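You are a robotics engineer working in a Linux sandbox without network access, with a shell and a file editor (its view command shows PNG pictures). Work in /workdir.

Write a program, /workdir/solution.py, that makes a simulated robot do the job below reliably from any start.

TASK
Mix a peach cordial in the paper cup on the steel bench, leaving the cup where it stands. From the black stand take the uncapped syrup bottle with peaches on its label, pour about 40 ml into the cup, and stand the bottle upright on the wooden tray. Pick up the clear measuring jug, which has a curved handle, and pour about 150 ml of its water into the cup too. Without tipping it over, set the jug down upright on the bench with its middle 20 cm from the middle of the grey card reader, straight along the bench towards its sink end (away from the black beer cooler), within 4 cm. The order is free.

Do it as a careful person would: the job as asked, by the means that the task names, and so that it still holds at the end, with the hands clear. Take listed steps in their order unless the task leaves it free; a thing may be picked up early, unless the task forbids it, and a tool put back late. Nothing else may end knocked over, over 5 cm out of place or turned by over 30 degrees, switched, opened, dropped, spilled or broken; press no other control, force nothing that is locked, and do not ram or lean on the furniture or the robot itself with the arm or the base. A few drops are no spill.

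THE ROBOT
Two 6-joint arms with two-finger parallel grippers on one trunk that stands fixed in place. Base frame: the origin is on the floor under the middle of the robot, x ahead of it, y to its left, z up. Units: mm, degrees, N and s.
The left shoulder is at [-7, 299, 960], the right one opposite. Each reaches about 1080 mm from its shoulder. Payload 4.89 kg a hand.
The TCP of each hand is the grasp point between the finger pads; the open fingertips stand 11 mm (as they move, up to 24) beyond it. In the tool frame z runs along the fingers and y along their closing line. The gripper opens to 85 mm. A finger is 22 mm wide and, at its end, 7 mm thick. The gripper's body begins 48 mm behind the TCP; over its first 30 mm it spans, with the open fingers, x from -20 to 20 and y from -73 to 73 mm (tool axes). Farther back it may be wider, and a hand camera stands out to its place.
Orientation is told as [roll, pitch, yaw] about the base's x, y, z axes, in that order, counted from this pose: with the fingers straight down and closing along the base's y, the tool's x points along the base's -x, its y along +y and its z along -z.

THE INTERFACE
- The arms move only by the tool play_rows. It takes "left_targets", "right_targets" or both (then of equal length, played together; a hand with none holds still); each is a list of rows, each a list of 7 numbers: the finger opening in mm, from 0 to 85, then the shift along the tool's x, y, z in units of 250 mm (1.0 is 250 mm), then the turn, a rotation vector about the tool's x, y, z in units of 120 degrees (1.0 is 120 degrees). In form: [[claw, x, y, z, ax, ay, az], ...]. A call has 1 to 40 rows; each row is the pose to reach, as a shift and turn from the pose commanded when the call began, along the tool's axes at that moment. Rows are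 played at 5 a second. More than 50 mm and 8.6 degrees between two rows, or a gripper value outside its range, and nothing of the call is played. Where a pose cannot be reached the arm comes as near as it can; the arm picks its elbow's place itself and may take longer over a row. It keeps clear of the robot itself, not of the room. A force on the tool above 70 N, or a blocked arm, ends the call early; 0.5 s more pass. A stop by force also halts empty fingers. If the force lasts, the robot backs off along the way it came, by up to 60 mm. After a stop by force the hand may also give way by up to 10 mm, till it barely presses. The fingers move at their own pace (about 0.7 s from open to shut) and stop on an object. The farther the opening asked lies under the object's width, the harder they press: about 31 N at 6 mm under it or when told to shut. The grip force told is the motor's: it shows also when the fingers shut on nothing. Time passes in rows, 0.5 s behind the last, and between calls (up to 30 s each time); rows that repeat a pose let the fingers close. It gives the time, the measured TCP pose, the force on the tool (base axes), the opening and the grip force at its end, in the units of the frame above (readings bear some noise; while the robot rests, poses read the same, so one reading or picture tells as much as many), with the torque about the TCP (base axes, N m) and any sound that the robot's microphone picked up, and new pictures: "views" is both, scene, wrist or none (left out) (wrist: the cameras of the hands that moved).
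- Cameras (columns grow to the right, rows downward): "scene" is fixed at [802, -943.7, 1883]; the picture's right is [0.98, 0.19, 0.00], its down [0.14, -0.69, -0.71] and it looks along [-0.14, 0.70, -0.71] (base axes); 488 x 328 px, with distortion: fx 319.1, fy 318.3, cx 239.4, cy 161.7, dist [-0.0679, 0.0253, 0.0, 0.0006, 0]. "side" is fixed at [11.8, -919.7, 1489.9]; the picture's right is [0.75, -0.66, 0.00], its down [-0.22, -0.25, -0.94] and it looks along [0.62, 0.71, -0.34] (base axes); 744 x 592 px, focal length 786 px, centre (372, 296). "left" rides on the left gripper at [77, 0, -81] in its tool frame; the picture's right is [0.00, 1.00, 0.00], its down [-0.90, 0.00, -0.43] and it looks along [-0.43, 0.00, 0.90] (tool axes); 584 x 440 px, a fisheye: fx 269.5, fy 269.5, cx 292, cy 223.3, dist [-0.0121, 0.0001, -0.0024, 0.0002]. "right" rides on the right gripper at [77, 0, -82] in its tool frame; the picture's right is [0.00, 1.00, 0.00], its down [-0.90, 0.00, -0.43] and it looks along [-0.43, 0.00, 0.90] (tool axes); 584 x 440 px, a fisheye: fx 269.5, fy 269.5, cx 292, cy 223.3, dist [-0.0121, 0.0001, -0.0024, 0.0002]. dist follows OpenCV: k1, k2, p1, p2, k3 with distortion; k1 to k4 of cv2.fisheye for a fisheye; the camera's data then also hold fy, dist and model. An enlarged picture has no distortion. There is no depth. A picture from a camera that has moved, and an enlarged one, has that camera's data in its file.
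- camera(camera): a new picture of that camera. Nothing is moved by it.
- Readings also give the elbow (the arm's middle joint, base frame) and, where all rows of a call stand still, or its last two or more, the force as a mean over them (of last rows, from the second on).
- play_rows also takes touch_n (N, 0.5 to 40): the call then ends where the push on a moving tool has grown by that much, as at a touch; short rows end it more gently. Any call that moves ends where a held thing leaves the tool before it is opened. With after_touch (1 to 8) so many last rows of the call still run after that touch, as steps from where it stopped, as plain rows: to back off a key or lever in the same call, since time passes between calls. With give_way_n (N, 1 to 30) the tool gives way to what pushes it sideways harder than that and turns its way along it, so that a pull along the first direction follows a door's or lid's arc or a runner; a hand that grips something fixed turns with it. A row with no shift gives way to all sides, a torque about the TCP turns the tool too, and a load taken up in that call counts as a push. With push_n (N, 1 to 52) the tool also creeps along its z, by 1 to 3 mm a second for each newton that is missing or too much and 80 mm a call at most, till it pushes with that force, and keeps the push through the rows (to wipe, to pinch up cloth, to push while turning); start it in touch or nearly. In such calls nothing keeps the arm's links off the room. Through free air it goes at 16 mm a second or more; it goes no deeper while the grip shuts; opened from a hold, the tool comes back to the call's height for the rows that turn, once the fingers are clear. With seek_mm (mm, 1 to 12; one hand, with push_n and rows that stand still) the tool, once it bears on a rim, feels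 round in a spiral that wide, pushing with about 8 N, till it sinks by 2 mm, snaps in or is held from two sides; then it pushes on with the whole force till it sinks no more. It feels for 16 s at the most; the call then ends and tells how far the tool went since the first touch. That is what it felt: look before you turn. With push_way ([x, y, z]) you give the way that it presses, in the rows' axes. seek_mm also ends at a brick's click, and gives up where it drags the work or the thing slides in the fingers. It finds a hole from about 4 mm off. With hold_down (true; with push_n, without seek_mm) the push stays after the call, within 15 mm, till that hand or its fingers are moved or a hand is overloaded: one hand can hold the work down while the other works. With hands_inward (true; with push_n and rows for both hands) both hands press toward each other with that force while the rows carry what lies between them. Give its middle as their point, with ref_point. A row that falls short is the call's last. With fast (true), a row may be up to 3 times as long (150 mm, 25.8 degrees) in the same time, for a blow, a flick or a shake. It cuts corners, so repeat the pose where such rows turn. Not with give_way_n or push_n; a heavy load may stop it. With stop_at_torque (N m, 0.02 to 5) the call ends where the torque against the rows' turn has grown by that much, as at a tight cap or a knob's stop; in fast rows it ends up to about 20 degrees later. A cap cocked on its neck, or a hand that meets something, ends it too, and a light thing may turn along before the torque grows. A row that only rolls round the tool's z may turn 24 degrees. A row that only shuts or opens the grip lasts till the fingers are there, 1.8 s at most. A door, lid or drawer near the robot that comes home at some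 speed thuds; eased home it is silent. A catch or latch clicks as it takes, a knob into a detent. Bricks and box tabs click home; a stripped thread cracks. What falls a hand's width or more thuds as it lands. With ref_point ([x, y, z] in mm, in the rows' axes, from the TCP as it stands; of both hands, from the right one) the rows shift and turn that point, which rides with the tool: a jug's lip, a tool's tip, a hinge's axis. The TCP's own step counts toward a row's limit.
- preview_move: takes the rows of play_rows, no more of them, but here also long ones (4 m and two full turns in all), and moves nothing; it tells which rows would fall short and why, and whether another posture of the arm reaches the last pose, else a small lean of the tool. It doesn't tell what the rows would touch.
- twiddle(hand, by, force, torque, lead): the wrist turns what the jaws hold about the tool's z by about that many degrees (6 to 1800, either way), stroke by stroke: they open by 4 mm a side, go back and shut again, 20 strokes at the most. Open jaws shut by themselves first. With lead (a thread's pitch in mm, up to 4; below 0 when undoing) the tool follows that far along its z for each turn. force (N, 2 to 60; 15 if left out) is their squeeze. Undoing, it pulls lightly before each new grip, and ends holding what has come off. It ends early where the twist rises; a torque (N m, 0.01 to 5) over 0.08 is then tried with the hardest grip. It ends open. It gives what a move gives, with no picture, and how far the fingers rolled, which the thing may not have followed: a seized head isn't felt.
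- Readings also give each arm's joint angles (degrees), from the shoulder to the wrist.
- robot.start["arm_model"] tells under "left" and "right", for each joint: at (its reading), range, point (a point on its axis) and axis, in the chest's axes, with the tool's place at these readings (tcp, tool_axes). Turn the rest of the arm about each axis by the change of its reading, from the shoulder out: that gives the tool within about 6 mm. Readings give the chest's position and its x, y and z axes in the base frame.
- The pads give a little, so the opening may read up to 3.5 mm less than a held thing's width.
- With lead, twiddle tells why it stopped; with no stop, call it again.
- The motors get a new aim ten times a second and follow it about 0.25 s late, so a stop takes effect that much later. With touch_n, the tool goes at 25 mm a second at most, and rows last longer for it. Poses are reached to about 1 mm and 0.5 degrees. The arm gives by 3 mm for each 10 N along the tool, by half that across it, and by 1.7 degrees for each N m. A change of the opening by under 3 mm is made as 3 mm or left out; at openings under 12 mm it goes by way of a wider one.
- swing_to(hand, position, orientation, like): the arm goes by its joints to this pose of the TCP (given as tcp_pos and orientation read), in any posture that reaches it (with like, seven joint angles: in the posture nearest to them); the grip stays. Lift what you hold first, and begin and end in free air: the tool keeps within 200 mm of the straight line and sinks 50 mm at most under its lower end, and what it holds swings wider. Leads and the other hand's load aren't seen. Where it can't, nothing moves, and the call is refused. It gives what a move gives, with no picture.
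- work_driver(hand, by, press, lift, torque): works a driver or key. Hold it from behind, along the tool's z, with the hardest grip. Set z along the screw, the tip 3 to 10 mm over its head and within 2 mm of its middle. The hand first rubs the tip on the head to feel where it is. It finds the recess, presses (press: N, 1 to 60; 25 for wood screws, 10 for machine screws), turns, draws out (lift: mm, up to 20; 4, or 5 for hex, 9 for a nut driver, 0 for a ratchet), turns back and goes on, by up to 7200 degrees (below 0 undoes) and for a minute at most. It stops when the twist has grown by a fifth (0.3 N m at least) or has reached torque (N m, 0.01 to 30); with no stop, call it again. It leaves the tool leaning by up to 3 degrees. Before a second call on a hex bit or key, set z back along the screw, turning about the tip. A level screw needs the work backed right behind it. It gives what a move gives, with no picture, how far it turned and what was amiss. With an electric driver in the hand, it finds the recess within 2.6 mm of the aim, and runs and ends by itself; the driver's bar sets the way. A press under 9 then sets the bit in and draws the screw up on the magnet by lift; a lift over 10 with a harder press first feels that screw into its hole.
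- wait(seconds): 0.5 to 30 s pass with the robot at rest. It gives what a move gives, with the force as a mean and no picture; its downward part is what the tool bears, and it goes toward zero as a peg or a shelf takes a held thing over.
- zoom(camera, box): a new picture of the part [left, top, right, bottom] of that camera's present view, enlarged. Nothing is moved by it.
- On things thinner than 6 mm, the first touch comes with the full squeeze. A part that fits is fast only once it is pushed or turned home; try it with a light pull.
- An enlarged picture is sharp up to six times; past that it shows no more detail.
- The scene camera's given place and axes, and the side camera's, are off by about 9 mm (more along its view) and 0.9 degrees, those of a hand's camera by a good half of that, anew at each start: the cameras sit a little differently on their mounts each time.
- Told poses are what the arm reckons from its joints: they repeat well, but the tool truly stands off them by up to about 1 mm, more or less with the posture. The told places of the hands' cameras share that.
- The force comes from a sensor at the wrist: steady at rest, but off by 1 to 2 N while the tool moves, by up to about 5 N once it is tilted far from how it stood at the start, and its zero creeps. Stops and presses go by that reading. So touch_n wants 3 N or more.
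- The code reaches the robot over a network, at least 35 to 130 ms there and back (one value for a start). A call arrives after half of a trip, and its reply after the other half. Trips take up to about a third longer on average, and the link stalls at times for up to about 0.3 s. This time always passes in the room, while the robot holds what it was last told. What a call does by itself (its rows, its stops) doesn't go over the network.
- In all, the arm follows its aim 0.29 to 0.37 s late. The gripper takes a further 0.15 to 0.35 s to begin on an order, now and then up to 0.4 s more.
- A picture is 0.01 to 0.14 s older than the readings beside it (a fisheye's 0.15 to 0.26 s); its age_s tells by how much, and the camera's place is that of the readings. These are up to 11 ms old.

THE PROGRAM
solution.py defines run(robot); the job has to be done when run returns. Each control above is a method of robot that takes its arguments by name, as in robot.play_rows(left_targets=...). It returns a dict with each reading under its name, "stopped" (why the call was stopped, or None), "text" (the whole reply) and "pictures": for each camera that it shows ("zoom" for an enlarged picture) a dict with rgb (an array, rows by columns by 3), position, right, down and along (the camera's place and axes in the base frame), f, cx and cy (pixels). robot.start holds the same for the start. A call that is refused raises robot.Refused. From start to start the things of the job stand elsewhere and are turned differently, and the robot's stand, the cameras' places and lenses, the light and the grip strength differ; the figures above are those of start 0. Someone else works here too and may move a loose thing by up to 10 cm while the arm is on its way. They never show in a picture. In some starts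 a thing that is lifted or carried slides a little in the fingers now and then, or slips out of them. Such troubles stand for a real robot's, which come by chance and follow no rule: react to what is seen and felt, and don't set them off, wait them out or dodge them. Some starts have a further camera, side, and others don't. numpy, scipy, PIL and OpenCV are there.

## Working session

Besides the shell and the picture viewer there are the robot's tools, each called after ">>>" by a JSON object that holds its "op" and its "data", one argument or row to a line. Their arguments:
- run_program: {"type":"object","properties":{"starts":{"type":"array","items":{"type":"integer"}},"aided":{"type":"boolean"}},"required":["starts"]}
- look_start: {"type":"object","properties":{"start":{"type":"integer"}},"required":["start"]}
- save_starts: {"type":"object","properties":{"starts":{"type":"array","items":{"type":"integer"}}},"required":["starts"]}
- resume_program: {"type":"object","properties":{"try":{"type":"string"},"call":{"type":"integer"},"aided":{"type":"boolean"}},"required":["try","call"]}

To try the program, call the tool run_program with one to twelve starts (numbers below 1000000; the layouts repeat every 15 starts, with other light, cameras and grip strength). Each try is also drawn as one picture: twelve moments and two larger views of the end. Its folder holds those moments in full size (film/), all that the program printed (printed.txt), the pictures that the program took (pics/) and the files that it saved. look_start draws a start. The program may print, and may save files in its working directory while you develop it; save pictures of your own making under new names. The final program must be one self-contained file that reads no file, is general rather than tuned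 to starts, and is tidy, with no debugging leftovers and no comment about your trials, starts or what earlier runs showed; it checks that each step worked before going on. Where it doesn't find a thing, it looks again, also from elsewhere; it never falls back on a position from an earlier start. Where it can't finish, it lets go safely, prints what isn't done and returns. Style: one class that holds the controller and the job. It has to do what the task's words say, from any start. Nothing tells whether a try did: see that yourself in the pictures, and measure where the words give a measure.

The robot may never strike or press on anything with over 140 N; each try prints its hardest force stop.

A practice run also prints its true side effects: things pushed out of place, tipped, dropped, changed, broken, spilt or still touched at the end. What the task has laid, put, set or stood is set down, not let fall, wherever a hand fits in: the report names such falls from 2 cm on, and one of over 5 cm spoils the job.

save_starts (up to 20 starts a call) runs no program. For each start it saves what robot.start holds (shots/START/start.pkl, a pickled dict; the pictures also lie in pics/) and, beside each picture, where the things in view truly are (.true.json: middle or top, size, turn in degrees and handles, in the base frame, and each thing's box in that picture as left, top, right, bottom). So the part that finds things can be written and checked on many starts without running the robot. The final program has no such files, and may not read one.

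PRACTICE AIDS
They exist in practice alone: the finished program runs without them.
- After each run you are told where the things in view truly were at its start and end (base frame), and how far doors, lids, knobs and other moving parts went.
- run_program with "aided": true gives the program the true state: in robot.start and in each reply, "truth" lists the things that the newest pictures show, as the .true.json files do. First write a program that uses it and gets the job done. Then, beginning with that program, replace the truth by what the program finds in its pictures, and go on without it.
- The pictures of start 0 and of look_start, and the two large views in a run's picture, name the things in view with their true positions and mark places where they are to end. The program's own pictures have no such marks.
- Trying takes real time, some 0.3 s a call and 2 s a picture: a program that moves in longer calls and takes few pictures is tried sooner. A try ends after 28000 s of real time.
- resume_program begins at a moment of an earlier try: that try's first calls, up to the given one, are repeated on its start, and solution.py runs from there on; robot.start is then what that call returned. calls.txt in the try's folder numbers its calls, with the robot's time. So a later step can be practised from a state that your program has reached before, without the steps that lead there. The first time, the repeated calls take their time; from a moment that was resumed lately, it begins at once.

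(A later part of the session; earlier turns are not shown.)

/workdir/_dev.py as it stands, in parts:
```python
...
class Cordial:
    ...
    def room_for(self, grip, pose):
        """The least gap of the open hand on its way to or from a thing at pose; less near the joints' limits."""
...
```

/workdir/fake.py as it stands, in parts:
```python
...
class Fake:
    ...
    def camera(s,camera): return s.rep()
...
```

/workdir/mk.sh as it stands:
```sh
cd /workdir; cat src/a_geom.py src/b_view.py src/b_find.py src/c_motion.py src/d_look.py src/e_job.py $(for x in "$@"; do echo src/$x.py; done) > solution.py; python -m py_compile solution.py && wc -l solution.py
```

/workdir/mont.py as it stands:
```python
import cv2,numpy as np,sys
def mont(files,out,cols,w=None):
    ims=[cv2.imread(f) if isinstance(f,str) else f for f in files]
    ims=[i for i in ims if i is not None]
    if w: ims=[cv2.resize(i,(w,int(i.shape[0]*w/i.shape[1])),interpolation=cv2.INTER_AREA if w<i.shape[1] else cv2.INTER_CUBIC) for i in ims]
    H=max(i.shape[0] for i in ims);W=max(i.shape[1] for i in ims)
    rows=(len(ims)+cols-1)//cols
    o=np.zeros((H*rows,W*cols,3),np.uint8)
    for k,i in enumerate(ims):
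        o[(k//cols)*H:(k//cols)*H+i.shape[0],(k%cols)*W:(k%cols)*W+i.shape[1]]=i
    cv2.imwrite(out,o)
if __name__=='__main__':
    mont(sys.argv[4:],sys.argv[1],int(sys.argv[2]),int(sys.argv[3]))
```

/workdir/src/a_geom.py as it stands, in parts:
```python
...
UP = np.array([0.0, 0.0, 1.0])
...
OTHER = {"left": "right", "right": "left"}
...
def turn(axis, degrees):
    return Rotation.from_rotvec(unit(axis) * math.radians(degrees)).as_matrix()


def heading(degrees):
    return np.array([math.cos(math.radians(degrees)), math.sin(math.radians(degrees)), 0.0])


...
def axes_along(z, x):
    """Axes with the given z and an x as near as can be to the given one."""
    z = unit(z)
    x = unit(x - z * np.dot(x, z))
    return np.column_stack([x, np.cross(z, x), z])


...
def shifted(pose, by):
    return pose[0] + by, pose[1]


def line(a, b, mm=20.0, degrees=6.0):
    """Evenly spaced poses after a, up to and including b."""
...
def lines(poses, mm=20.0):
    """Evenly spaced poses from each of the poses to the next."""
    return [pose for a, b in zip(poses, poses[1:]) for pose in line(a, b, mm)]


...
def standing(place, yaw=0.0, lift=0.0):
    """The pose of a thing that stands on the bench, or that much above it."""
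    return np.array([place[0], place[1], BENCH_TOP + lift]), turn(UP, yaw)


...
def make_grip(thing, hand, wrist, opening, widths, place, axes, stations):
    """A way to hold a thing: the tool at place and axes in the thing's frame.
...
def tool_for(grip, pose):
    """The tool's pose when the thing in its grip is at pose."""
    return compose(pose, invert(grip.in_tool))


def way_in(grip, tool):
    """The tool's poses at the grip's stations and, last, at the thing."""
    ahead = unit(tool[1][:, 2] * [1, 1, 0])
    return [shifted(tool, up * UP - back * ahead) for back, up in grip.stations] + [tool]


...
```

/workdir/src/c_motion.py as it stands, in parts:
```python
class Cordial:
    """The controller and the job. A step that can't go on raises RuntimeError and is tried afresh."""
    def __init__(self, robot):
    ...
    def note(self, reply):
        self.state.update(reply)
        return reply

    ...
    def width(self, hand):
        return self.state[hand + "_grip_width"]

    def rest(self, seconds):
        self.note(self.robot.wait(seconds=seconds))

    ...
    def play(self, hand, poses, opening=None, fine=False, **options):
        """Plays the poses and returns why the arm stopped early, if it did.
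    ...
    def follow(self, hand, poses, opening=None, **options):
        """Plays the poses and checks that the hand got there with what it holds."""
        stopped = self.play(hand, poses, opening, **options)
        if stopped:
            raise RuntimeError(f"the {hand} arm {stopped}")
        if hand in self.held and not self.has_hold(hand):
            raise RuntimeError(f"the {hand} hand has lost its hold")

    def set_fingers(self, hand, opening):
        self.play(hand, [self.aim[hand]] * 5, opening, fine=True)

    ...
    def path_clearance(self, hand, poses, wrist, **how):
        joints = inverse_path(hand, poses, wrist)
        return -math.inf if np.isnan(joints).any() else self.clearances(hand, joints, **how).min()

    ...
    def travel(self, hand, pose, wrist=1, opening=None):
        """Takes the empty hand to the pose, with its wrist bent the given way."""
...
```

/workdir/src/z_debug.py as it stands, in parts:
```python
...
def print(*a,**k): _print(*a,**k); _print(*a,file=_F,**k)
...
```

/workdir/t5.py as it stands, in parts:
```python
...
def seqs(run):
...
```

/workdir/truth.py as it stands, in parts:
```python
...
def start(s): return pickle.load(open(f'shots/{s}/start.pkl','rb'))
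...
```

View /workdir/v/m.png

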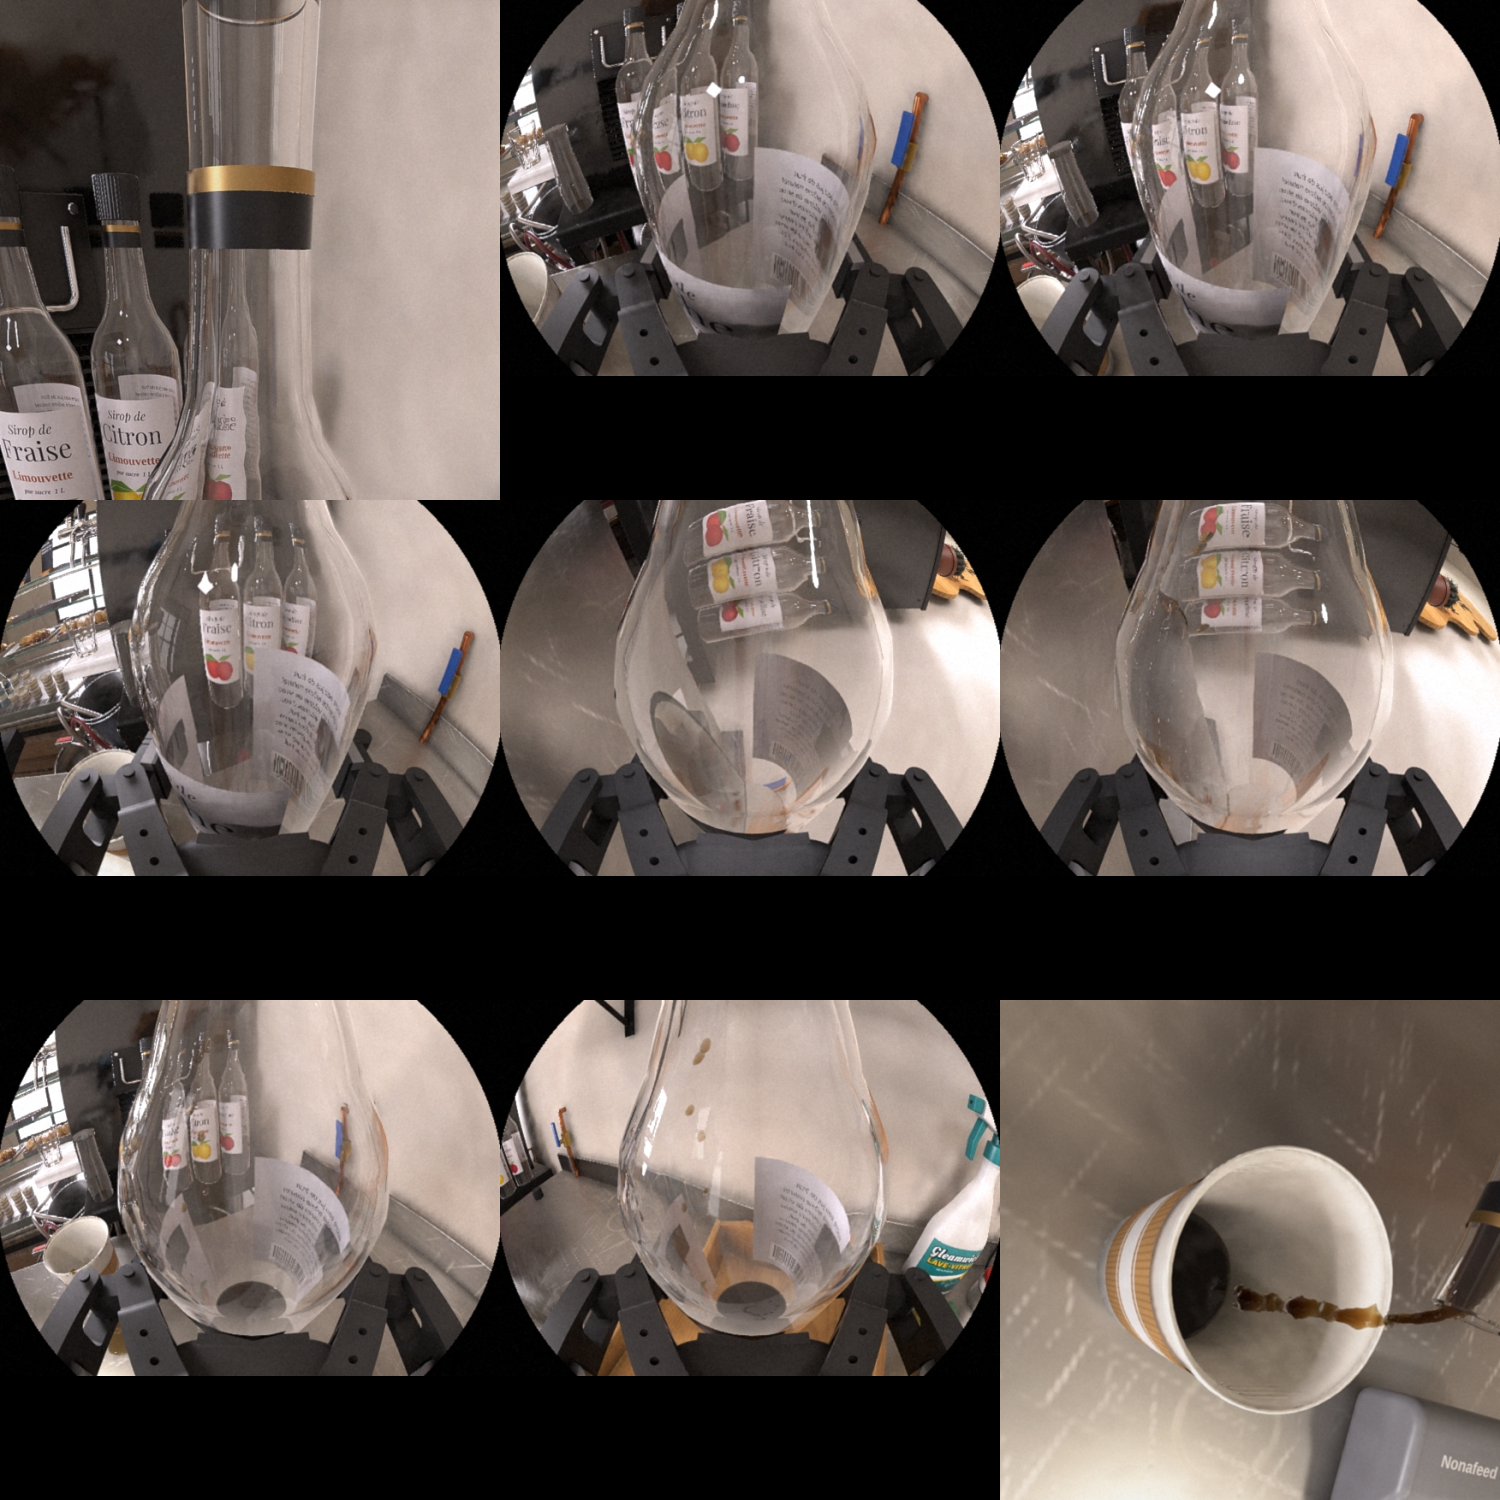

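```bash
cd /workdir && for f in runs/01[6-9]*/log.txt runs/02*/log.txt; do grep -H -E "IN HAND" $f | sed 's/runs.//; s/.log.txt//' ; done | cut -c1-140
```

```text
021_start15:[207] IN HAND bottle [ 0.5  0.3 23.5] tilt 89 told 89 z 142 w 74.4
021_start15:[235] IN HAND bottle [ 0.2  0.3 -0.3] tilt 0 told 0 z 78 w 74.4
021_start15:[290] IN HAND bottle [-0.5  0.4  7.5] tilt 0 told 0 z 39 w 74.4
021_start15:[388] IN HAND jug [ 1.7 -1.4 -3.5] tilt 3 told 0 z 29 w 9.6
021_start16:[98] IN HAND bottle [-0.9 -4.3 -1.5] tilt 2 told 0 z 31 w 30.4
021_start16:[186] IN HAND bottle [-7.9 -0.1 -4.9] tilt 80 told 80 z 94 w 73.3
021_start18:[150] IN HAND bottle [4.6 0.8 0.6] tilt 0 told 0 z -1 w 76.8
021_start18:[166] IN HAND bottle [ 4.2  0.2 -3.6] tilt 0 told 0 z 30 w 76.5
021_start18:[169] IN HAND bottle [3.6 0.3 1.5] tilt 0 told 0 z 30 w 76.5
021_start18:[331] IN HAND jug [ 2.  -1.4 -3.3] tilt 3 told 0 z 30 w 9.9
021_start20:[79] IN HAND bottle [-4.3 -0.6 -0.2] tilt 0 told 0 z 0 w 30.7
021_start20:[151] IN HAND bottle [-3.7  1.6 -0.1] tilt 0 told 0 z 30 w 74.9
021_start20:[337] IN HAND jug [ 1.9 -2.7 -2.6] tilt 3 told 0 z 28 w 9.9
021_start21:[338] IN HAND jug [ 1.6 -2.7 -2.5] tilt 3 told 0 z 29 w 10.0
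021_start26:[487] IN HAND jug [ 2.3 -0.  -3.3] tilt 2 told 0 z 29 w 9.7
021_start27: 88.9:43(63)[226] IN HAND bottle [-1.2  0.  -5.2] tilt 1 told 0 z 29 w 73.3
021_start27:[245] IN HAND bottle [-0.8 -0.2 -0.7] tilt 1 told 0 z 54 w 73.3
021_start27:[258] IN HAND bottle [ 0.4  0.3 -7.5] tilt 1 told 0 z 112 w 73.3
021_start27:[272] IN HAND bottle [  0.8  -0.6 -14. ] tilt 2 told 1 z 39 w 73.3
021_start29:[274] IN HAND bottle [-0.9 -0.3  4.6] tilt 0 told 0 z 82 w 74.8
021_start29:[287] IN HAND bottle [-1.8 -0.5 -0. ] tilt 0 told 0 z 89 w 74.8
021_start29:[305] IN HAND bottle [-1.  -0.1  5.2] tilt 1 told 0 z 47 w 74.8
021_start29:[364] IN HAND jug [ 1.4 -1.5 -3.5] tilt 3 told 0 z 29 w 9.9
021_start34:[270] IN HAND bottle [0.3 0.6 6.5] tilt 0 told 0 z 87 w 76.0
021_start34:[290] IN HAND bottle [ 0.   0.8 -0. ] tilt 0 told 0 z 89 w 75.1
021_start34:[293] IN HAND bottle [-0.5  1.1 13. ] tilt 0 told 0 z 89 w 75.1
021_start34:[301] IN HAND bottle [-0.4  0.5 19.9] tilt 0 told 0 z 32 w 75.1
021_start34:[347] IN HAND jug [ 2.5 -2.9 -2.8] tilt 3 told 0 z 29 w 9.5
021_start34:[407] IN HAND jug [ 0.8 -4.  -2.2] tilt 1 told 1 z 4 w 10.0
021_start34:[535] IN HAND jug [ 1.5 -2.6 -9. ] tilt 4 told 0 z 30 w 9.5
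021_start34:[538] IN HAND jug [ 1.3 -3.3 -2.2] tilt 4 told 1 z 29 w 9.5
021_start34:[568] IN HAND jug [ 1.  -3.3 -6.5] tilt 4 told 0 z 31 w 9.5
021_start38:[158] IN HAND bottle [-4.7  0.3 -0.5] tilt 0 told 0 z 0 w 73.2
021_start38:[255] IN HAND bottle [-5.9  0.6 -6.1] tilt 2 told 0 z 75 w 73.2
021_start38:[258] IN HAND bottle [-6.1  0.7 -1.1] tilt 2 told 0 z 75 w 73.2
021_start38:[325] IN HAND jug [  2.4  -0.4 -22. ] tilt 4 told 1 z 27 w 9.6
021_start38:[328] IN HAND jug [ 1.5 -0.3 -3.1] tilt 4 told 1 z 8 w 10.0
021_start38:[424] IN HAND jug [ 1.9 -1.9 -5.1] tilt 46 told 43 z 85 w 9.6
021_start4:[357] IN HAND jug [ 1.7 -2.  -3.4] tilt 3 told 0 z 29 w 10.0grep: runs/01[6-9]*/log.txt: No such file or directory
```

```bash
cd /workdir && cat runs/021_start16/printed.txt | cut -c1-400 | tail -30; grep -h "picked bottle right" runs/02*/log.txt | awk '{print $6,$8}' | tr '\n' ';'
```

```text
[272] MOVED bottle [ 923. -504. 1071.] -> [ 965. -492. 1069.] yaw -123.0 -124.0 tilt 4 tcp dist [1012, 11]
[275] MOVED bottle [ 965. -492. 1069.] -> [ 954. -492. 1067.] yaw -124.0 -124.0 tilt 0 tcp dist [1030, 202]
stand bottle on tray: the bottle stands off its place
stand bottle on tray: there is no room to take the bottle
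stand bottle on tray: there is no room to take the bottle
stand bottle on tray: there is no room to take the bottle
stand bottle on tray: there is no room to take the bottle
stand bottle on tray: there is no room to take the bottle
stand bottle on tray: there is no room to take the bottle
stand bottle on tray: there is no room to take the bottle
stand bottle on tray: there is no room to take the bottle
Not done: stand bottle on tray, add water, stand jug by reader, clear hands
74.4 6.9;73.3 7.4;76.0 7.2;76.8 6.6;74.9 6.4;76.0 6.6;74.5 6.8;73.3 6.8;74.8 6.6;76.3 7.0;73.2 7.2;74.5 6.6;
```

```bash
cd /workdir && grep -H -E "IN HAND" runs/01[4-9]*/printed.txt runs/020*/printed.txt | sed 's/runs.//; s/.printed.txt//' | cut -c1-140 | head -70
```

```text
017_start1:[286] IN HAND jug [ 2.1  0.1 -3.6] tilt 49 told 46 z 93 w 9.6
017_start2:[70] IN HAND bottle [  2.4   0.9 -30.1] tilt 0 told 0 z 30 w 28.1
017_start2:[80] IN HAND bottle [ 40.7   5.3 -27.7] tilt 15 told 1 z 31 w 27.3
017_start3:[134] IN HAND bottle [-4.6 -0.1  0.3] tilt 0 told 0 z 30 w 76.1
017_start3:[256] IN HAND jug [ 1.8 -2.3 -3.4] tilt 3 told 1 z 29 w 10.1
017_start5:[253] IN HAND jug [ 1.7 -1.8 -3.6] tilt 3 told 0 z 30 w 9.6
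017_start5:[377] IN HAND jug [ 1.3 -2.7 -3. ] tilt 3 told 0 z 30 w 9.9
020_start10:[158] IN HAND bottle [ 4.2 -0.7 -0.7] tilt 0 told 0 z 1 w 74.1
020_start10:[351] IN HAND jug [ 0.9 -2.1 -3.9] tilt 3 told 0 z 30 w 10.1
020_start13:[110] IN HAND bottle [-3.5 -0.9 -7.1] tilt 0 told 0 z 60 w 29.0
020_start13:[227] IN HAND bottle [-1.9  0.4 -4.7] tilt 81 told 81 z 99 w 76.3
020_start13:[309] IN HAND bottle [-3.2 -0.5 -9. ] tilt 1 told 0 z 118 w 73.8
020_start13:[378] IN HAND jug [ 2.1 -1.1 -6.7] tilt 3 told 0 z 31 w 10.1
020_start13:[446] IN HAND jug [ 1.3 -2.8 -3.1] tilt 2 told 0 z 30 w 10.1
020_start13:[514] IN HAND jug [ 1.3 -0.7 -6.3] tilt 3 told 0 z 29 w 10.1
020_start13: 48.5:42(97)[558] IN HAND jug [  1.4  -0.7 -10.4] tilt 59 told 56 z 121 w 9.4
020_start2:[107] IN HAND bottle [-1.2  0.2 -5.3] tilt 0 told 0 z 5 w 30.4
020_start2:[178] IN HAND bottle [ 4.  -0.4  0.3] tilt 0 told 0 z 30 w 76.3
020_start2:[286] IN HAND bottle [ 1.6 -0.7 -2.9] tilt 0 told 0 z 12 w 76.0
020_start2:[367] IN HAND jug [ 2.   0.8 -3.5] tilt 3 told 0 z 29 w 9.9
020_start2:[444] IN HAND jug [ 2.  -0.8 -7.5] tilt 3 told 0 z 40 w 9.9
020_start2:[451] IN HAND jug [  2.3  -0.7 -13.3] tilt 3 told 0 z 28 w 9.9
020_start6:[163] IN HAND bottle [ 0.8  0.2 -4.9] tilt 0 told 0 z 30 w 76.3
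020_start6:[287] IN HAND bottle [-1.8 -0.5 -8.8] tilt 0 told 0 z 18 w 74.2
020_start6:[360] IN HAND jug [ 0.7 -2.6 -3.2] tilt 3 told 0 z 29 w 10.1
020_start6:[478] IN HAND jug [ 1.6 -1.8 -3.5] tilt 2 told 0 z 31 w 9.7
020_start7:[104] IN HAND bottle [-2.1  0.9 -3.9] tilt 0 told 0 z 30 w 30.7
020_start7:[162] IN HAND bottle [ -1.7   0.5 -23.8] tilt 0 told 0 z 30 w 73.7
020_start7:[175] IN HAND bottle [ -0.8  -0.5 -31.2] tilt 1 told 0 z 31 w 73.2
020_start7:[404] IN HAND jug [ 1.1 -1.9 -6. ] tilt 3 told 0 z 30 w 10.1
020_start7:[424] IN HAND jug [ 2.  -3.1 -9.9] tilt 3 told 0 z 30 w 10.1
020_start9:[172] IN HAND bottle [-4.8  0.7  0. ] tilt 0 told 0 z 0 w 74.8
020_start9:[416] IN HAND jug [ 1.5  2.  -3.2] tilt 3 told 0 z 30 w 9.9
```

```bash
cd /workdir && cat src/x_dump.py; cat t4.py; cat fake.py | head -120
```

```text
def run(robot):
    c = Cordial.__new__(Cordial)
    robot.start.setdefault("pictures", {})
    for h in OTHER:
        robot.start["pictures"][h] = robot.camera(camera=h)["pictures"][h]
    c.__init__(robot)
    c.room = (np.array([410., 240, 0]), np.eye(3))
    cup = standing((699, 121))
    c.things = dict(cup=cup, jug=standing((575, -213) if robot.start["clock"] < 400 else (693, -281), 4), bottle=standing((965, -474)), tray=standing((960, -475), 90), reader=standing((698, -88)))
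    c.park("right"); c.park("left")
    for yaw in (0, -20, 20, -40, 40):
        axes = axes_along(turn(UP, yaw) @ turn([0, 1, 0], 20) @ heading(0), UP)
        g = make_grip("cup", "left", 1, 85, (50, 84), (-3, 0, 62), axes, [(135, 110), (80, 20)])
        for w in (1, -1):
            g.wrist = w
            r = c.room_for(g, cup)
            print(yaw, w, r)
            if r > 8: break
        if r > 8: break
    stops = way_in(g, tool_for(g, cup))
    c.travel("left", stops[0], g.wrist, 85)
    c.follow("left", lines(stops, 12))
    c.set_fingers("left", 55)
    print(c.width("left"))
    p = shifted(c.pose("left"), 90 * UP)
    print(c.play("left", line(c.pose("left"), p, 6)), c.width("left"), c.bearing_force("left"))
    ahead = unit(p[1][:, 2] * [1, 1, 0])
    for s in (1, -1):
        path = [(p[0], turn(ahead, s * a) @ p[1]) for a in range(5, 141, 5)]
        if not np.isnan(inverse_path("left", path, g.wrist)).any(): break
    print(c.play("left", path))
    c.rest(10)
    robot.camera(camera="scene")
from dev import *
import time,sys
from fake import *
PARTS=('a_geom.py','b_view.py','b_find.py','c_motion.py','d_look.py','e_job.py')
M=build(*PARTS)
class Dry(M.Cordial):
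    def survey(s):
        T=truth(s.n); b=T['steel work bench']['top']; s.room=(np.array([b[0]-360,b[1]+750,0.]),np.eye(3))
        j=T['measuring jug']
        s.things=dict(cup=M.standing(T['paper cup']['centre']),bottle=M.standing(T['peach syrup bottle']['centre']),jug=M.standing(np.array(j['centre'])-14.7*M.heading(j['yaw']),j['yaw']),tray=M.standing(T['serving tray']['top'],T['serving tray']['yaw']),reader=M.standing(READER[s.n],45))
        first,last,*rest=s.furniture.pop('bottles'); s.furniture['farther bottles']=(403,680,102,185,900,1145); s.furniture['farther necks']=(422,660,121,166,900,1230)
        if s.jit:
            rng=np.random.default_rng(s.jit)
            for name in ('cup','jug'):
                for _ in range(200):
                    p=s.things[name][0]+M.heading(rng.uniform(0,360))*rng.uniform(40,100); P=(p,M.turn(M.UP,rng.uniform(0,360)))
                    r=s.in_room(p); sp=M.LOAD_SPHERES['jug'] if name=='jug' else np.array([[0,0,40,45.]])
                    if 70<r[0]<620 and r[1]<-60 and s.room_gaps(P[0]+sp[:,:3]@P[1].T,sp[:,3],touching=(name,)).min()>25 and np.linalg.norm(p-s.jug_goal())>(130 if name=='cup' else 0): s.things[name]=P; break
    def look(s,*a): return None
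    def find(s,*a): return True
    def confirm(s,*a): pass
    def check_load(s,h,l): return 5.0
    def track_slide(s,h): return 0
    def set_fingers(s,h,o):
        if o==0: s.robot.grasp=np.mean(s.reaching[h].widths)
        super().set_fingers(h,o)
    def bearing_force(s,h): s.f=getattr(s,'f',0)+1; return [0,6,6,0][(s.f-1)%4]
    def read_cup(s):
        s.level+=3; return M.cup_volume(s.level)
    def set_down(s,h):
        pose=s.load_pose(h); pose=(np.array([*pose[0][:2],s.floor(pose[0])]),pose[1])
        s.log.append(f"put {s.held[h].thing} {pose[0][:2].round()} {M.bearing(pose[1][:,0]):.0f} room {s.room_for(s.held[h],pose):.0f}")
        s.f+=2; s.follow(h,M.line(s.pose(h),M.tool_for(s.held[h],pose))); s.release(h)
    def carry(s,h,poses,*a,**k):
        if h in s.held and len(poses)>8 and not s.pouring:
            z=max(p[0][2] for p in poses)-900; s.log.append(f"carry{len(poses)}z{z:.0f}")
        super().carry(h,poses,*a,**k)
    def stop_pouring(s):
        s.log.append(f"way {s.pouring.way},{s.pouring.spin}"); super().stop_pouring()
    def recover(s,afresh):
        s.f=2*(len(s.held)>0); super().recover(afresh)
if __name__=='__main__':
  jit=int(sys.argv[1])
  for n in map(int,sys.argv[2:]):
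    f=Fake(n,M); c=Dry(f); c.n=n; c.log=[]; c.jit=jit and jit*100+n; t=time.time(); print('==',n); c.run(); print('   ',f.rows,'rows',round(time.time()-t),'s',' | '.join(c.log),flush=True)
import numpy as np, warnings
from scipy.spatial.transform import Rotation
from truth import start,truth
READER={0:(698,-88),1:(582,-63),2:(588,-69),3:(678,-51),5:(563,-36),8:(605,171),10:(680,145),11:(629,-229),12:(591,-58),14:(486,-82),4:(949,29),6:(697,-11),7:(826,9),9:(738,49),13:(765,160)}
class Refused(Exception): pass
class Fake:
    Refused=Refused
    def __init__(s,n,M):
        s.M=M; s.start=start(n); s.start['truth']=list(truth(n).values()); s.st=dict(s.start); s.calls=0; s.rows=0
        s.q={h:np.array(s.st[h+'_joint angles'])[[0,1,3,4,5,6]] for h in('left','right')}; s.w={'left':85.,'right':85.}; s.grasp=None
    def rep(s):
        for h in s.q:
            p,R,_=s.M.forward(h,s.q[h])
            with warnings.catch_warnings():
                warnings.simplefilter('ignore'); o=Rotation.from_matrix(R[0]@s.M.FINGERS_DOWN).as_euler('xyz',degrees=True)
            s.st.update({h+'_tcp_pos':list(p[0]),h+'_orientation':list(o),h+'_joint angles':list(np.insert(s.q[h],2,0)),h+'_grip_width':s.w[h],h+'_mean force':[0,0,0]})
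        s.st['stopped']=None; s.calls+=1; return dict(s.st)
    def play_rows(s,**k):
        for h in s.q:
            rows=k.get(h+'_targets')
            if not rows: continue
            p,R,_=s.M.forward(h,s.q[h]); p=p[0];R=R[0]; last=(p,R); assert len(rows)<=40
            for r in rows:
                P=(p+R@np.array(r[1:4])*250,R@Rotation.from_rotvec(np.array(r[4:])*120,degrees=True).as_matrix())
                assert np.linalg.norm(P[0]-last[0])<=49 and s.M.angle_between(P[1],last[1])<8.4,('row too long',np.linalg.norm(P[0]-last[0]),s.M.angle_between(P[1],last[1]))
                last=P; q=s.M.inverse(h,[P],1 if s.q[h][4]>0 else -1)
                assert not np.isnan(q).any(),('unreachable',h,P,s.q[h])
                assert np.abs(q[0]-s.q[h]).max()<35,('jump',q,s.q[h])
                s.q[h]=q[0]; s.rows+=1
            s.w[h]=rows[-1][0] if rows[-1][0]>0 else (s.grasp or (30 if h=='left' else 75))
        return s.rep()
    def swing_to(s,hand,position,orientation,like): s.q[hand]=np.array(like)[[0,1,3,4,5,6]]; return s.rep()
    def wait(s,seconds): return s.rep()
    def camera(s,camera): return s.rep()
    def zoom(s,camera,box): return s.rep()
def why(c,M,hand,q,opening=None,load='as held',touching=()):
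    load=c.load_spheres(c.held.get(hand) if isinstance(load,str) else load)
    cen,rad=M.arm_spheres(hand,q,np.vstack([c.tool_spheres(hand,opening),load])); own=len(rad)-len(load)
    r=(cen-c.room[0])@c.room[1]; out=[]
    for n,b in M.FURNITURE.items():
        g=M.box_distance(r,[b])-rad
        if b[5]<=900: g=g[:,:own]
        out.append((round(g.min()),n,np.unravel_index(g.argmin(),g.shape)))
    for n,p in c.things.items():
        if n in touching: continue
        g=M.thing_distance(n,p,cen)-rad; out.append((round(g.min()),n,np.unravel_index(g.argmin(),g.shape)))
    L=len(M.LINK_SPHERES)
    out.append((round(M.gaps_between(cen[:,L:],rad[L:],cen[:,:13],rad[:13]).min()+15),'self',()))
    o=c.body(M.OTHER[hand]); out.append((round(M.gaps_between(cen,rad,o[0][None],o[1]).min()-10),'other',()))
    print([(a,b,tuple(int(i) for i in d)) for a,b,d in sorted(out)[:4]])

def why(c,M,hand,q,grip=None,opening=None,touching=()):
    load=M.load_spheres(grip); opening=opening or (grip.widths[1] if grip else c.width(hand))
    cen,rad=M.arm_spheres(hand,q,np.vstack([M.finger_spheres(opening),load])); own=len(rad)-len(load)
    r=(cen-c.room[0])@c.room[1]; out=[]
    for n,b in c.furniture.items():
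        g=M.box_distance(r,[b])-rad
        if b[5]<=900: g=g[:,:own]
        out.append((round(g.min()),n,np.unravel_index(g.argmin(),g.shape)))
    for n,p in c.things.items():
        if n in touching: continue
        g=M.thing_distance(n,p,cen)-rad; out.append((round(g.min()),n,np.unravel_index(g.argmin(),g.shape)))
    L=len(M.LINK_SPHERES)
    out.append((round(M.gaps_between(cen[:,L:],rad[L:],cen[:,:13],rad[:13]).min()+15),'self',()))
    o=c.body(M.OTHER[hand]); out.append((round(M.gaps_between(cen,rad,o[0][None],o[1]).min()-10),'other',()))
    print([(a,b,tuple(int(i) for i in d)) for a,b,d in sorted(out)[:4]], 'own',own)
```

```bash
cd /workdir && cat > src/x_grip.py <<'EOF'

def run(robot):
    c = Cordial.__new__(Cordial)
    robot.start.setdefault("pictures", {})
    for h in OTHER:
        robot.start["pictures"][h] = robot.camera(camera=h)["pictures"][h]
    c.__init__(robot)
    c.room = (np.array([411., 237, 0]), np.eye(3))
    np.set_printoptions(precision=1, suppress=True, legacy='1.25')
    def tr(tag):
        r = c.note(robot.camera(camera="right"))
        t = [t for t in r["truth"] if t["name"] == "peach syrup bottle"][0]
        p, R = c.pose("right")
        print(tag, "w", c.width("right"), "F", c.state["right_grasp_force"], "in tool", (np.array(t["centre"]) - p) @ R, "tilt", t["tilt"], t["centre"])
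        return t
    for pitch, depth in ((8, -3), (0, 3), (0, 7), (0, 0)):
        t = tr("before")
        axes = axes_along(turn([0, 1, 0], pitch) @ heading(0), UP)
        g = make_grip("bottle", "right", -1, 85, (50, 80), (depth, 0, 140), axes, [(135, 110), (70, 55)])
        pose = standing(t["centre"], 25)
        c.things["bottle"] = pose
        print("==", pitch, depth, c.room_for(g, pose))
        stops = way_in(g, tool_for(g, pose))
        c.travel("right", stops[0], g.wrist, 85)
        c.follow("right", lines(stops, 12))
        c.set_fingers("right", 0)
        tr("shut")
        p = shifted(c.pose("right"), 60 * UP)
        c.play("right", line(c.pose("right"), p, 8))
        tr("lifted")
        for a in (30, 55):
            q = (p[0], p[1] @ turn([0, -1, 0], a))
            print(c.path_clearance("right", line(p, q), g.wrist, touching=("bottle",)))
            c.play("right", line(c.pose("right"), q, 8)); c.rest(1)
            tr(f"pitched {a}")
        c.play("right", line(c.pose("right"), p, 8))
        tr("back")
        c.play("right", line(c.pose("right"), shifted(p, -70 * UP), 3), touch_n=4)
        c.set_fingers("right", 85)
        tr("open")
        c.play("right", lines(stops[::-1], 12))
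EOF
sh mk.sh x_grip
```

```text
1779 solution.py
```

>>> {"op": "resume_program", "data": {
  "try": "021_start16",
  "call": 71,
  "aided": true
}}

```text
start 16: the program crashed; ended at 217 s after 59 calls; force stops 0; side effects: none; picture: runs/022_start16/film.png
truly, at the start (base frame, mm): peach syrup bottle middle [766.0, 381.0, 1058.0], turned -48.0 degrees; paper cup middle [690.0, 108.0, 956.0], turned 79.0 degrees; serving tray top [926.0, -500.0, 909.0], turned 0.0 degrees; measuring jug middle [516.0, -424.0, 972.0], turned 18.0 degrees; steel work bench top [770.0, -510.0, 900.0], turned -90.0 degrees; card reader cancel key middle [508.0, -47.0, 925.0], slid to -0.0 (shut 0.0, open 2.0); card reader seven key middle [525.0, -47.0, 928.0], slid to -0.0 (shut 0.0, open 2.0); card reader zero key middle [508.0, -63.0, 925.0], slid to -0.0 (shut 0.0, open 2.0); card reader four key middle [541.0, -47.0, 931.0], slid to -0.0 (shut 0.0, open 2.0); card reader eight key middle [525.0, -63.0, 928.0], slid to -0.0 (shut 0.0, open 2.0); card reader one key middle [557.0, -47.0, 934.0], slid to -0.0 (shut 0.0, open 2.0); card reader five key middle [541.0, -63.0, 931.0], slid to -0.0 (shut 0.0, open 2.0); card reader enter key middle [508.0, -80.0, 925.0], slid to -0.0 (shut 0.0, open 2.0); card reader nine key middle [525.0, -80.0, 928.0], slid to -0.0 (shut 0.0, open 2.0); card reader two key middle [557.0, -63.0, 934.0], slid to -0.0 (shut 0.0, open 2.0); card reader six key middle [541.0, -80.0, 931.0], slid to -0.0 (shut 0.0, open 2.0)
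truly, at the end (base frame, mm): peach syrup bottle middle [911.0, 76.0, 1058.0], turned -84.0 degrees; paper cup middle [690.0, 108.0, 956.0], turned 79.0 degrees; serving tray top [926.0, -500.0, 909.0], turned 0.0 degrees; measuring jug middle [516.0, -424.0, 972.0], turned 18.0 degrees; steel work bench top [770.0, -510.0, 900.0], turned -90.0 degrees; water stop cock middle [1102.0, 100.0, 1045.0], turned to 0.0 degrees (shut -90.0, open 0.0); syrup bottle cap middle [1000.0, 150.0, 913.0], turned -90.0 degrees; strawberry syrup bottle middle [851.0, 382.0, 1058.0], turned -28.0 degrees; lemon syrup bottle middle [936.0, 379.0, 1058.0], turned -40.0 degrees; syrup bottle cap middle [851.0, 382.0, 1206.0], turned -28.0 degrees; syrup bottle cap middle [936.0, 379.0, 1206.0], turned -40.0 degrees; grenadine syrup bottle middle [1021.0, 376.0, 1058.0], turned -70.0 degrees; card reader middle [582.0, -63.0, 926.0], turned -90.0 degrees; syrup bottle cap middle [1021.0, 376.0, 1206.0], turned -70.0 degrees; chilled water tap handle middle [553.0, 548.0, 1339.0], turned to 0.0 degrees (shut 0.0, open 48.0); water flow lever middle [585.0, 513.0, 1274.0], turned to 80.0 degrees (shut 0.0, open 90.0)
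truly, parts that move: card reader cancel key slides from 0 (shut) to 2 (open) mm: -0 at the start, -0 to -0 on the way, -0 at the end; card reader seven key slides from 0 (shut) to 2 (open) mm: -0 at the start, -0 to -0 on the way, -0 at the end; card reader zero key slides from 0 (shut) to 2 (open) mm: -0 at the start, -0 to -0 on the way, -0 at the end; card reader four key slides from 0 (shut) to 2 (open) mm: -0 at the start, -0 to -0 on the way, -0 at the end; card reader eight key slides from 0 (shut) to 2 (open) mm: -0 at the start, -0 to -0 on the way, -0 at the end; card reader one key slides from 0 (shut) to 2 (open) mm: -0 at the start, -0 to -0 on the way, -0 at the end; card reader five key slides from 0 (shut) to 2 (open) mm: -0 at the start, -0 to -0 on the way, -0 at the end; card reader enter key slides from 0 (shut) to 2 (open) mm: -0 at the start, -0 to -0 on the way, -0 at the end
1058.0]
== 8 -3 89.0316486449193
shut w 73.3 F 22.3 in tool [18.5 -0.  -0.6] tilt 0 [864.0, 58.0, 1058.0]
lifted w 73.3 F 21.7 in tool [18.2 -0.7 -0.2] tilt 0 [865.0, 59.0, 1118.0]
-inf
pitched 30 w 73.3 F 21.6 in tool [18.  -1.  -0.8] tilt 16 [867.0, 61.0, 1116.0]
-inf
pitched 55 w 73.3 F 21.6 in tool [18.4 -1.  -0.8] tilt 16 [866.0, 61.0, 1116.0]
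back w 73.3 F 21.8 in tool [17.8 -1.  -0.7] tilt 2 [864.0, 58.0, 1118.0]
open w 85.0 F 0.0 in tool [13.2 -0.2  7.3] tilt 0 [870.0, 61.0, 1058.0]
before w 85.0 F 0.2 in tool [-70.5  -0.2 155.1] tilt 0 [870.0, 61.0, 1058.0]
== 0 3 73.99999999999977
shut w 73.3 F 21.8 in tool [18.4 -0.2 -3.5] tilt 0 [870.0, 61.0, 1058.0]
lifted w 73.3 F 22.1 in tool [18.9 -0.6 -3.3] tilt 0 [870.0, 61.0, 1118.0]
-inf
pitched 30 w 73.3 F 21.5 in tool [18.1  0.  -4.4] tilt 22 [875.0, 63.0, 1118.0]
-inf
pitched 55 w 73.3 F 22.2 in tool [18.2  0.1 -4.7] tilt 22 [874.0, 63.0, 1118.0]
back w 73.3 F 22.1 in tool [18.   0.  -4.2] tilt 1 [869.0, 60.0, 1117.0]
open w 85.0 F 0.2 in tool [17.5  0.5 -0.8] tilt 0 [873.0, 61.0, 1058.0]
before w 85.0 F 0.1 in tool [-92.4   0.8 135.4] tilt 0 [873.0, 61.0, 1058.0]
== 0 7 74.0
shut w 73.3 F 21.5 in tool [18.4 -0.2 -7.6] tilt 0 [873.0, 61.0, 1058.0]
lifted w 73.3 F 21.1 in tool [-34.4  -0.6  -5.5] tilt 0 [875.0, 63.0, 1065.0]
-inf
pitched 30 w 72.9 F 21.3 in tool [-37.7  -0.7   8.4] tilt 7 [872.0, 61.0, 1061.0]
-inf
pitched 55 w 72.9 F 21.2 in tool [-37.5  -0.6   8.7] tilt 7 [872.0, 61.0, 1061.0]
back w 72.9 F 21.6 in tool [-37.   -0.6   0.7] tilt 12 [880.0, 64.0, 1062.0]
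open w 85.0 F 0.0 in tool [-40.6   2.2  33.3] tilt 0 [911.0, 76.0, 1058.0]
Traceback (most recent call last):
  File "solution.py", line 1779, in run
    c.play("right", lines(stops[::-1], 12))
    ~~~~~~^^^^^^^^^^^^^^^^^^^^^^^^^^^^^^^^^
  File "solution.py", line 1003, in play
    stopped = self.note(self.robot.play_rows(**{hand + "_targets": rows.tolist()}, **options))["stopped"]
                        ~~~~~~~~~~~~~~~~~~~~^^^^^^^^^^^^^^^^^^^^^^^^^^^^^^^^^^^^^^^^^^^^^^^^^
Refused: row 1 steps farther than a row can; nothing moved
```

```bash
cd /workdir && cat runs/021_start34/log.txt | cut -c1-300 | grep -v "^ " ; cat t7.py | head -40; cat t8.py | head -40
```

```text
[39] see jug 0.34 [ 617.7 -334.4] 92 err [-0.4  1.3] -2 
[39] see bottle 0.45 [771.5 375.3] 0 err [ 5.5 -5.7] 
[54] room [411. 240.   0.] 0.0 cpu 12
[86] picked bottle left w 31.3 N 6.3
[114] carried 8.4/0 8.3/0 8.0/0 7.5/0 7.9/0
[121] touch [3.5, -0.6, -4.4] z 0
[123] release left [500.4 159.8 900.3] 31.3
[166] picked bottle right w 76.3 N 7.0
[184] carried 7.1/0 6.7/0
[192] way 350 90
[269] SLID bottle 8.0
[270] IN HAND bottle [0.3 0.6 6.5] tilt 0 told 0 z 87 w 76.0
[284] SLID bottle 3.0
[290] IN HAND bottle [ 0.   0.8 -0. ] tilt 0 told 0 z 89 w 75.1
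[292] SLID bottle 15.0
[293] IN HAND bottle [-0.5  1.1 13. ] tilt 0 told 0 z 89 w 75.1
[299] SLID bottle 22.0
[301] IN HAND bottle [-0.4  0.5 19.9] tilt 0 told 0 z 32 w 75.1
[308] touch [2.8, 1.4, -4.1] z -10
[310] release right [ 961.3 -474.7  889.5] 75.1
stand bottle on tray: the bottle has slipped in the right hand
[347] IN HAND jug [ 2.5 -2.9 -2.8] tilt 3 told 0 z 29 w 9.5
[348] picked jug right w 9.5 N 5.0
[361] carried 6.1/2 6.5/2 6.4/2 6.7/8 6.6/9 6.6/3 6.8/15 6.0/1 5.4/2 5.4/0
[369] touch [2.4, 1.4, -4.3] z 5
[370] release right [ 680.7 -335.9  905.6] 9.5
[373] MOVED jug [ 684.6 -334.7  975. ] -> [ 683.9 -335.9  972. ] yaw 60.0 61.0 tilt 0 tcp dist [785, 95]
[407] IN HAND jug [ 0.8 -4.  -2.2] tilt 1 told 1 z 4 w 10.0
[410] picked jug right w 10.0 N 5.2
[465] carried 6.0/1 5.2/0 5.4/0 5.5/0 5.5/0 5.3/0 5.4/0
[473] way 300 180
[535] IN HAND jug [ 1.5 -2.6 -9. ] tilt 4 told 0 z 30 w 9.5
[537] SLID jug 9.0
[538] IN HAND jug [ 1.3 -3.3 -2.2] tilt 4 told 1 z 29 w 9.5
[568] IN HAND jug [ 1.  -3.3 -6.5] tilt 4 told 0 z 31 w 9.5
[582] carried 3.7/9 4.0/9 3.6/10 4.2/8 4.0/8 3.9/9 3.9/9
[589] release right [ 944.2 -175.9  908.6] 9.5
[591] MOVED jug [ 948.2 -175.9  976. ] -> [ 947.2 -176.9  972. ] yaw 71.0 71.0 tilt 0 tcp dist [853, 98]
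Done: 42 ml of syrup and 149 ml of water.
[607] end cpu 39
import sys; sys.argv=['x']
from t5 import *
import time
def band(view,pose):
    z=np.arange(75,191,0.5)
    pts=np.array([38*M.heading(a) for a in range(-72,73,2)])[:,None]+z[:,None]*M.UP
    w=M.sample(view,cv2.GaussianBlur(view.light,(0,0),1.2),pose[0]+pts@pose[1].T)
    return np.tanh((w[:,4:]-w[:,:-4])/0.1)
def jug(view,pose):
    pts,ways=M.jug_rim(); pts,ways=pts[::2],ways[::2]
    piv=np.array([96,0,80.]); rng=np.random.default_rng(0)
    S=np.arange(-8,42,1.0)
    light=cv2.GaussianBlur(view.light,(0,0),1.2)
    best=np.full(len(S),-1.0)
    for yaw in np.arange(-6,6.1,1.5):
      for droop in np.arange(-1,6.1,1):
        R=M.turn(M.UP,yaw)@M.turn([0,-1,0],droop)
        st=[pose[0]+((piv+(pts+o*ways-piv)@R.T)[None]-S[:,None,None]*M.UP)@pose[1].T for o in(-2.5,0,2.5)]
        v=np.tanh(M.dark_line(*(M.sample(view,light,x) for x in st))/0.15)
        best=np.maximum(best,M.mean_of_seen(np.maximum(v,-0.2),1,12))
    i=best.argmax(); return S[i],best[i],best[np.abs(S-S[i])>7].max()
for s in (2,6,7,13,8,9,10):
    print('==',s)
    for q in seqs(f'020_start{s}'):
        name=q['name']; w=10 if name=='jug' else 31 if 'left' in q['hand'] else 75
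        _,f,tool=q['items'][0]; v=V(f,w)
        if name=='jug':
            g=max(M.HANDLE_GRIPS[:2],key=lambda g:jug(v,M.compose(tool,g.in_tool))[1])
            R=[jug(V(f,w),M.compose(tl,g.in_tool)) for t,f,tl in q['items']]
        else:
            g=q['g']; ref=band(v,M.compose(tool,g.in_tool))
            R=[slide(ref,band(V(f,w),M.compose(tl,g.in_tool))) for t,f,tl in q['items']]
        print(name,w,' '.join('%s:%.1f(%.0f/%.0f)'%((it[0].split('.')[0],)+tuple(np.array(r)*[1,100,100])) for it,r in zip(q['items'],R)))
import sys; sys.argv=['x']
from t5 import *
import time
for s in (2,6,7,13,9):
    print('==',s)
    for q in seqs(f'020_start{s}'):
        name=q['name']; w=10 if name=='jug' else 31 if 'left' in q['hand'] else 75
        _,f,tool=q['items'][0]; v=V(f,w); fn=M.jug_slides if name=='jug' else M.bottle_slides
        g=q['g'] or max(M.HANDLE_GRIPS[:2],key=lambda g:fn(*[(v,M.compose(tool,g.in_tool))]*2).max())
        first=(v,M.compose(tool,g.in_tool)); sl=0; out=[]; t0=time.time()
        for t,f,tl in q['items'][1:]:
            sc=fn(first,(V(f,w),M.compose(tl,g.in_tool))); b=np.argmax(sc-0.004*np.abs(M.SLIDES-sl))
            if sc[b]>0.22: sl=M.SLIDES[b]
            out.append(f'{sl:.0f}({sc[b]*100:.0f})')
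        print(name,w,*out,round((time.time()-t0)/len(out),2))
```

```bash
cd /workdir && cat > t9.py <<'EOF'
import sys; sys.argv=['x']
from t5 import *
from mont import mont
ims=[]
for run,k,idx in (('021_start34',1,(0,3,5,7)),('021_start34',2,(0,4,5,8))):
    q=seqs(run)[k]; print(q['name'],[i[0] for i in q['items']])
    ims+=[q['items'][i][1] for i in idx]
mont(ims,'v/m.png',4,480)
EOF
python t9.py
```

```text
bottle ['163.2', '166.5', '183.8', '246.0', '253.6', '261.1', '268.7', '277.1', '284.4', '291.7', '299.4']
jug ['345.1', '348.5', '357.3', '361.1']Traceback (most recent call last):
  File "/workdir/t9.py", line 7, in <module>
    ims+=[q['items'][i][1] for i in idx]
          ~~~~~~~~~~^^^
IndexError: list index out of range
```

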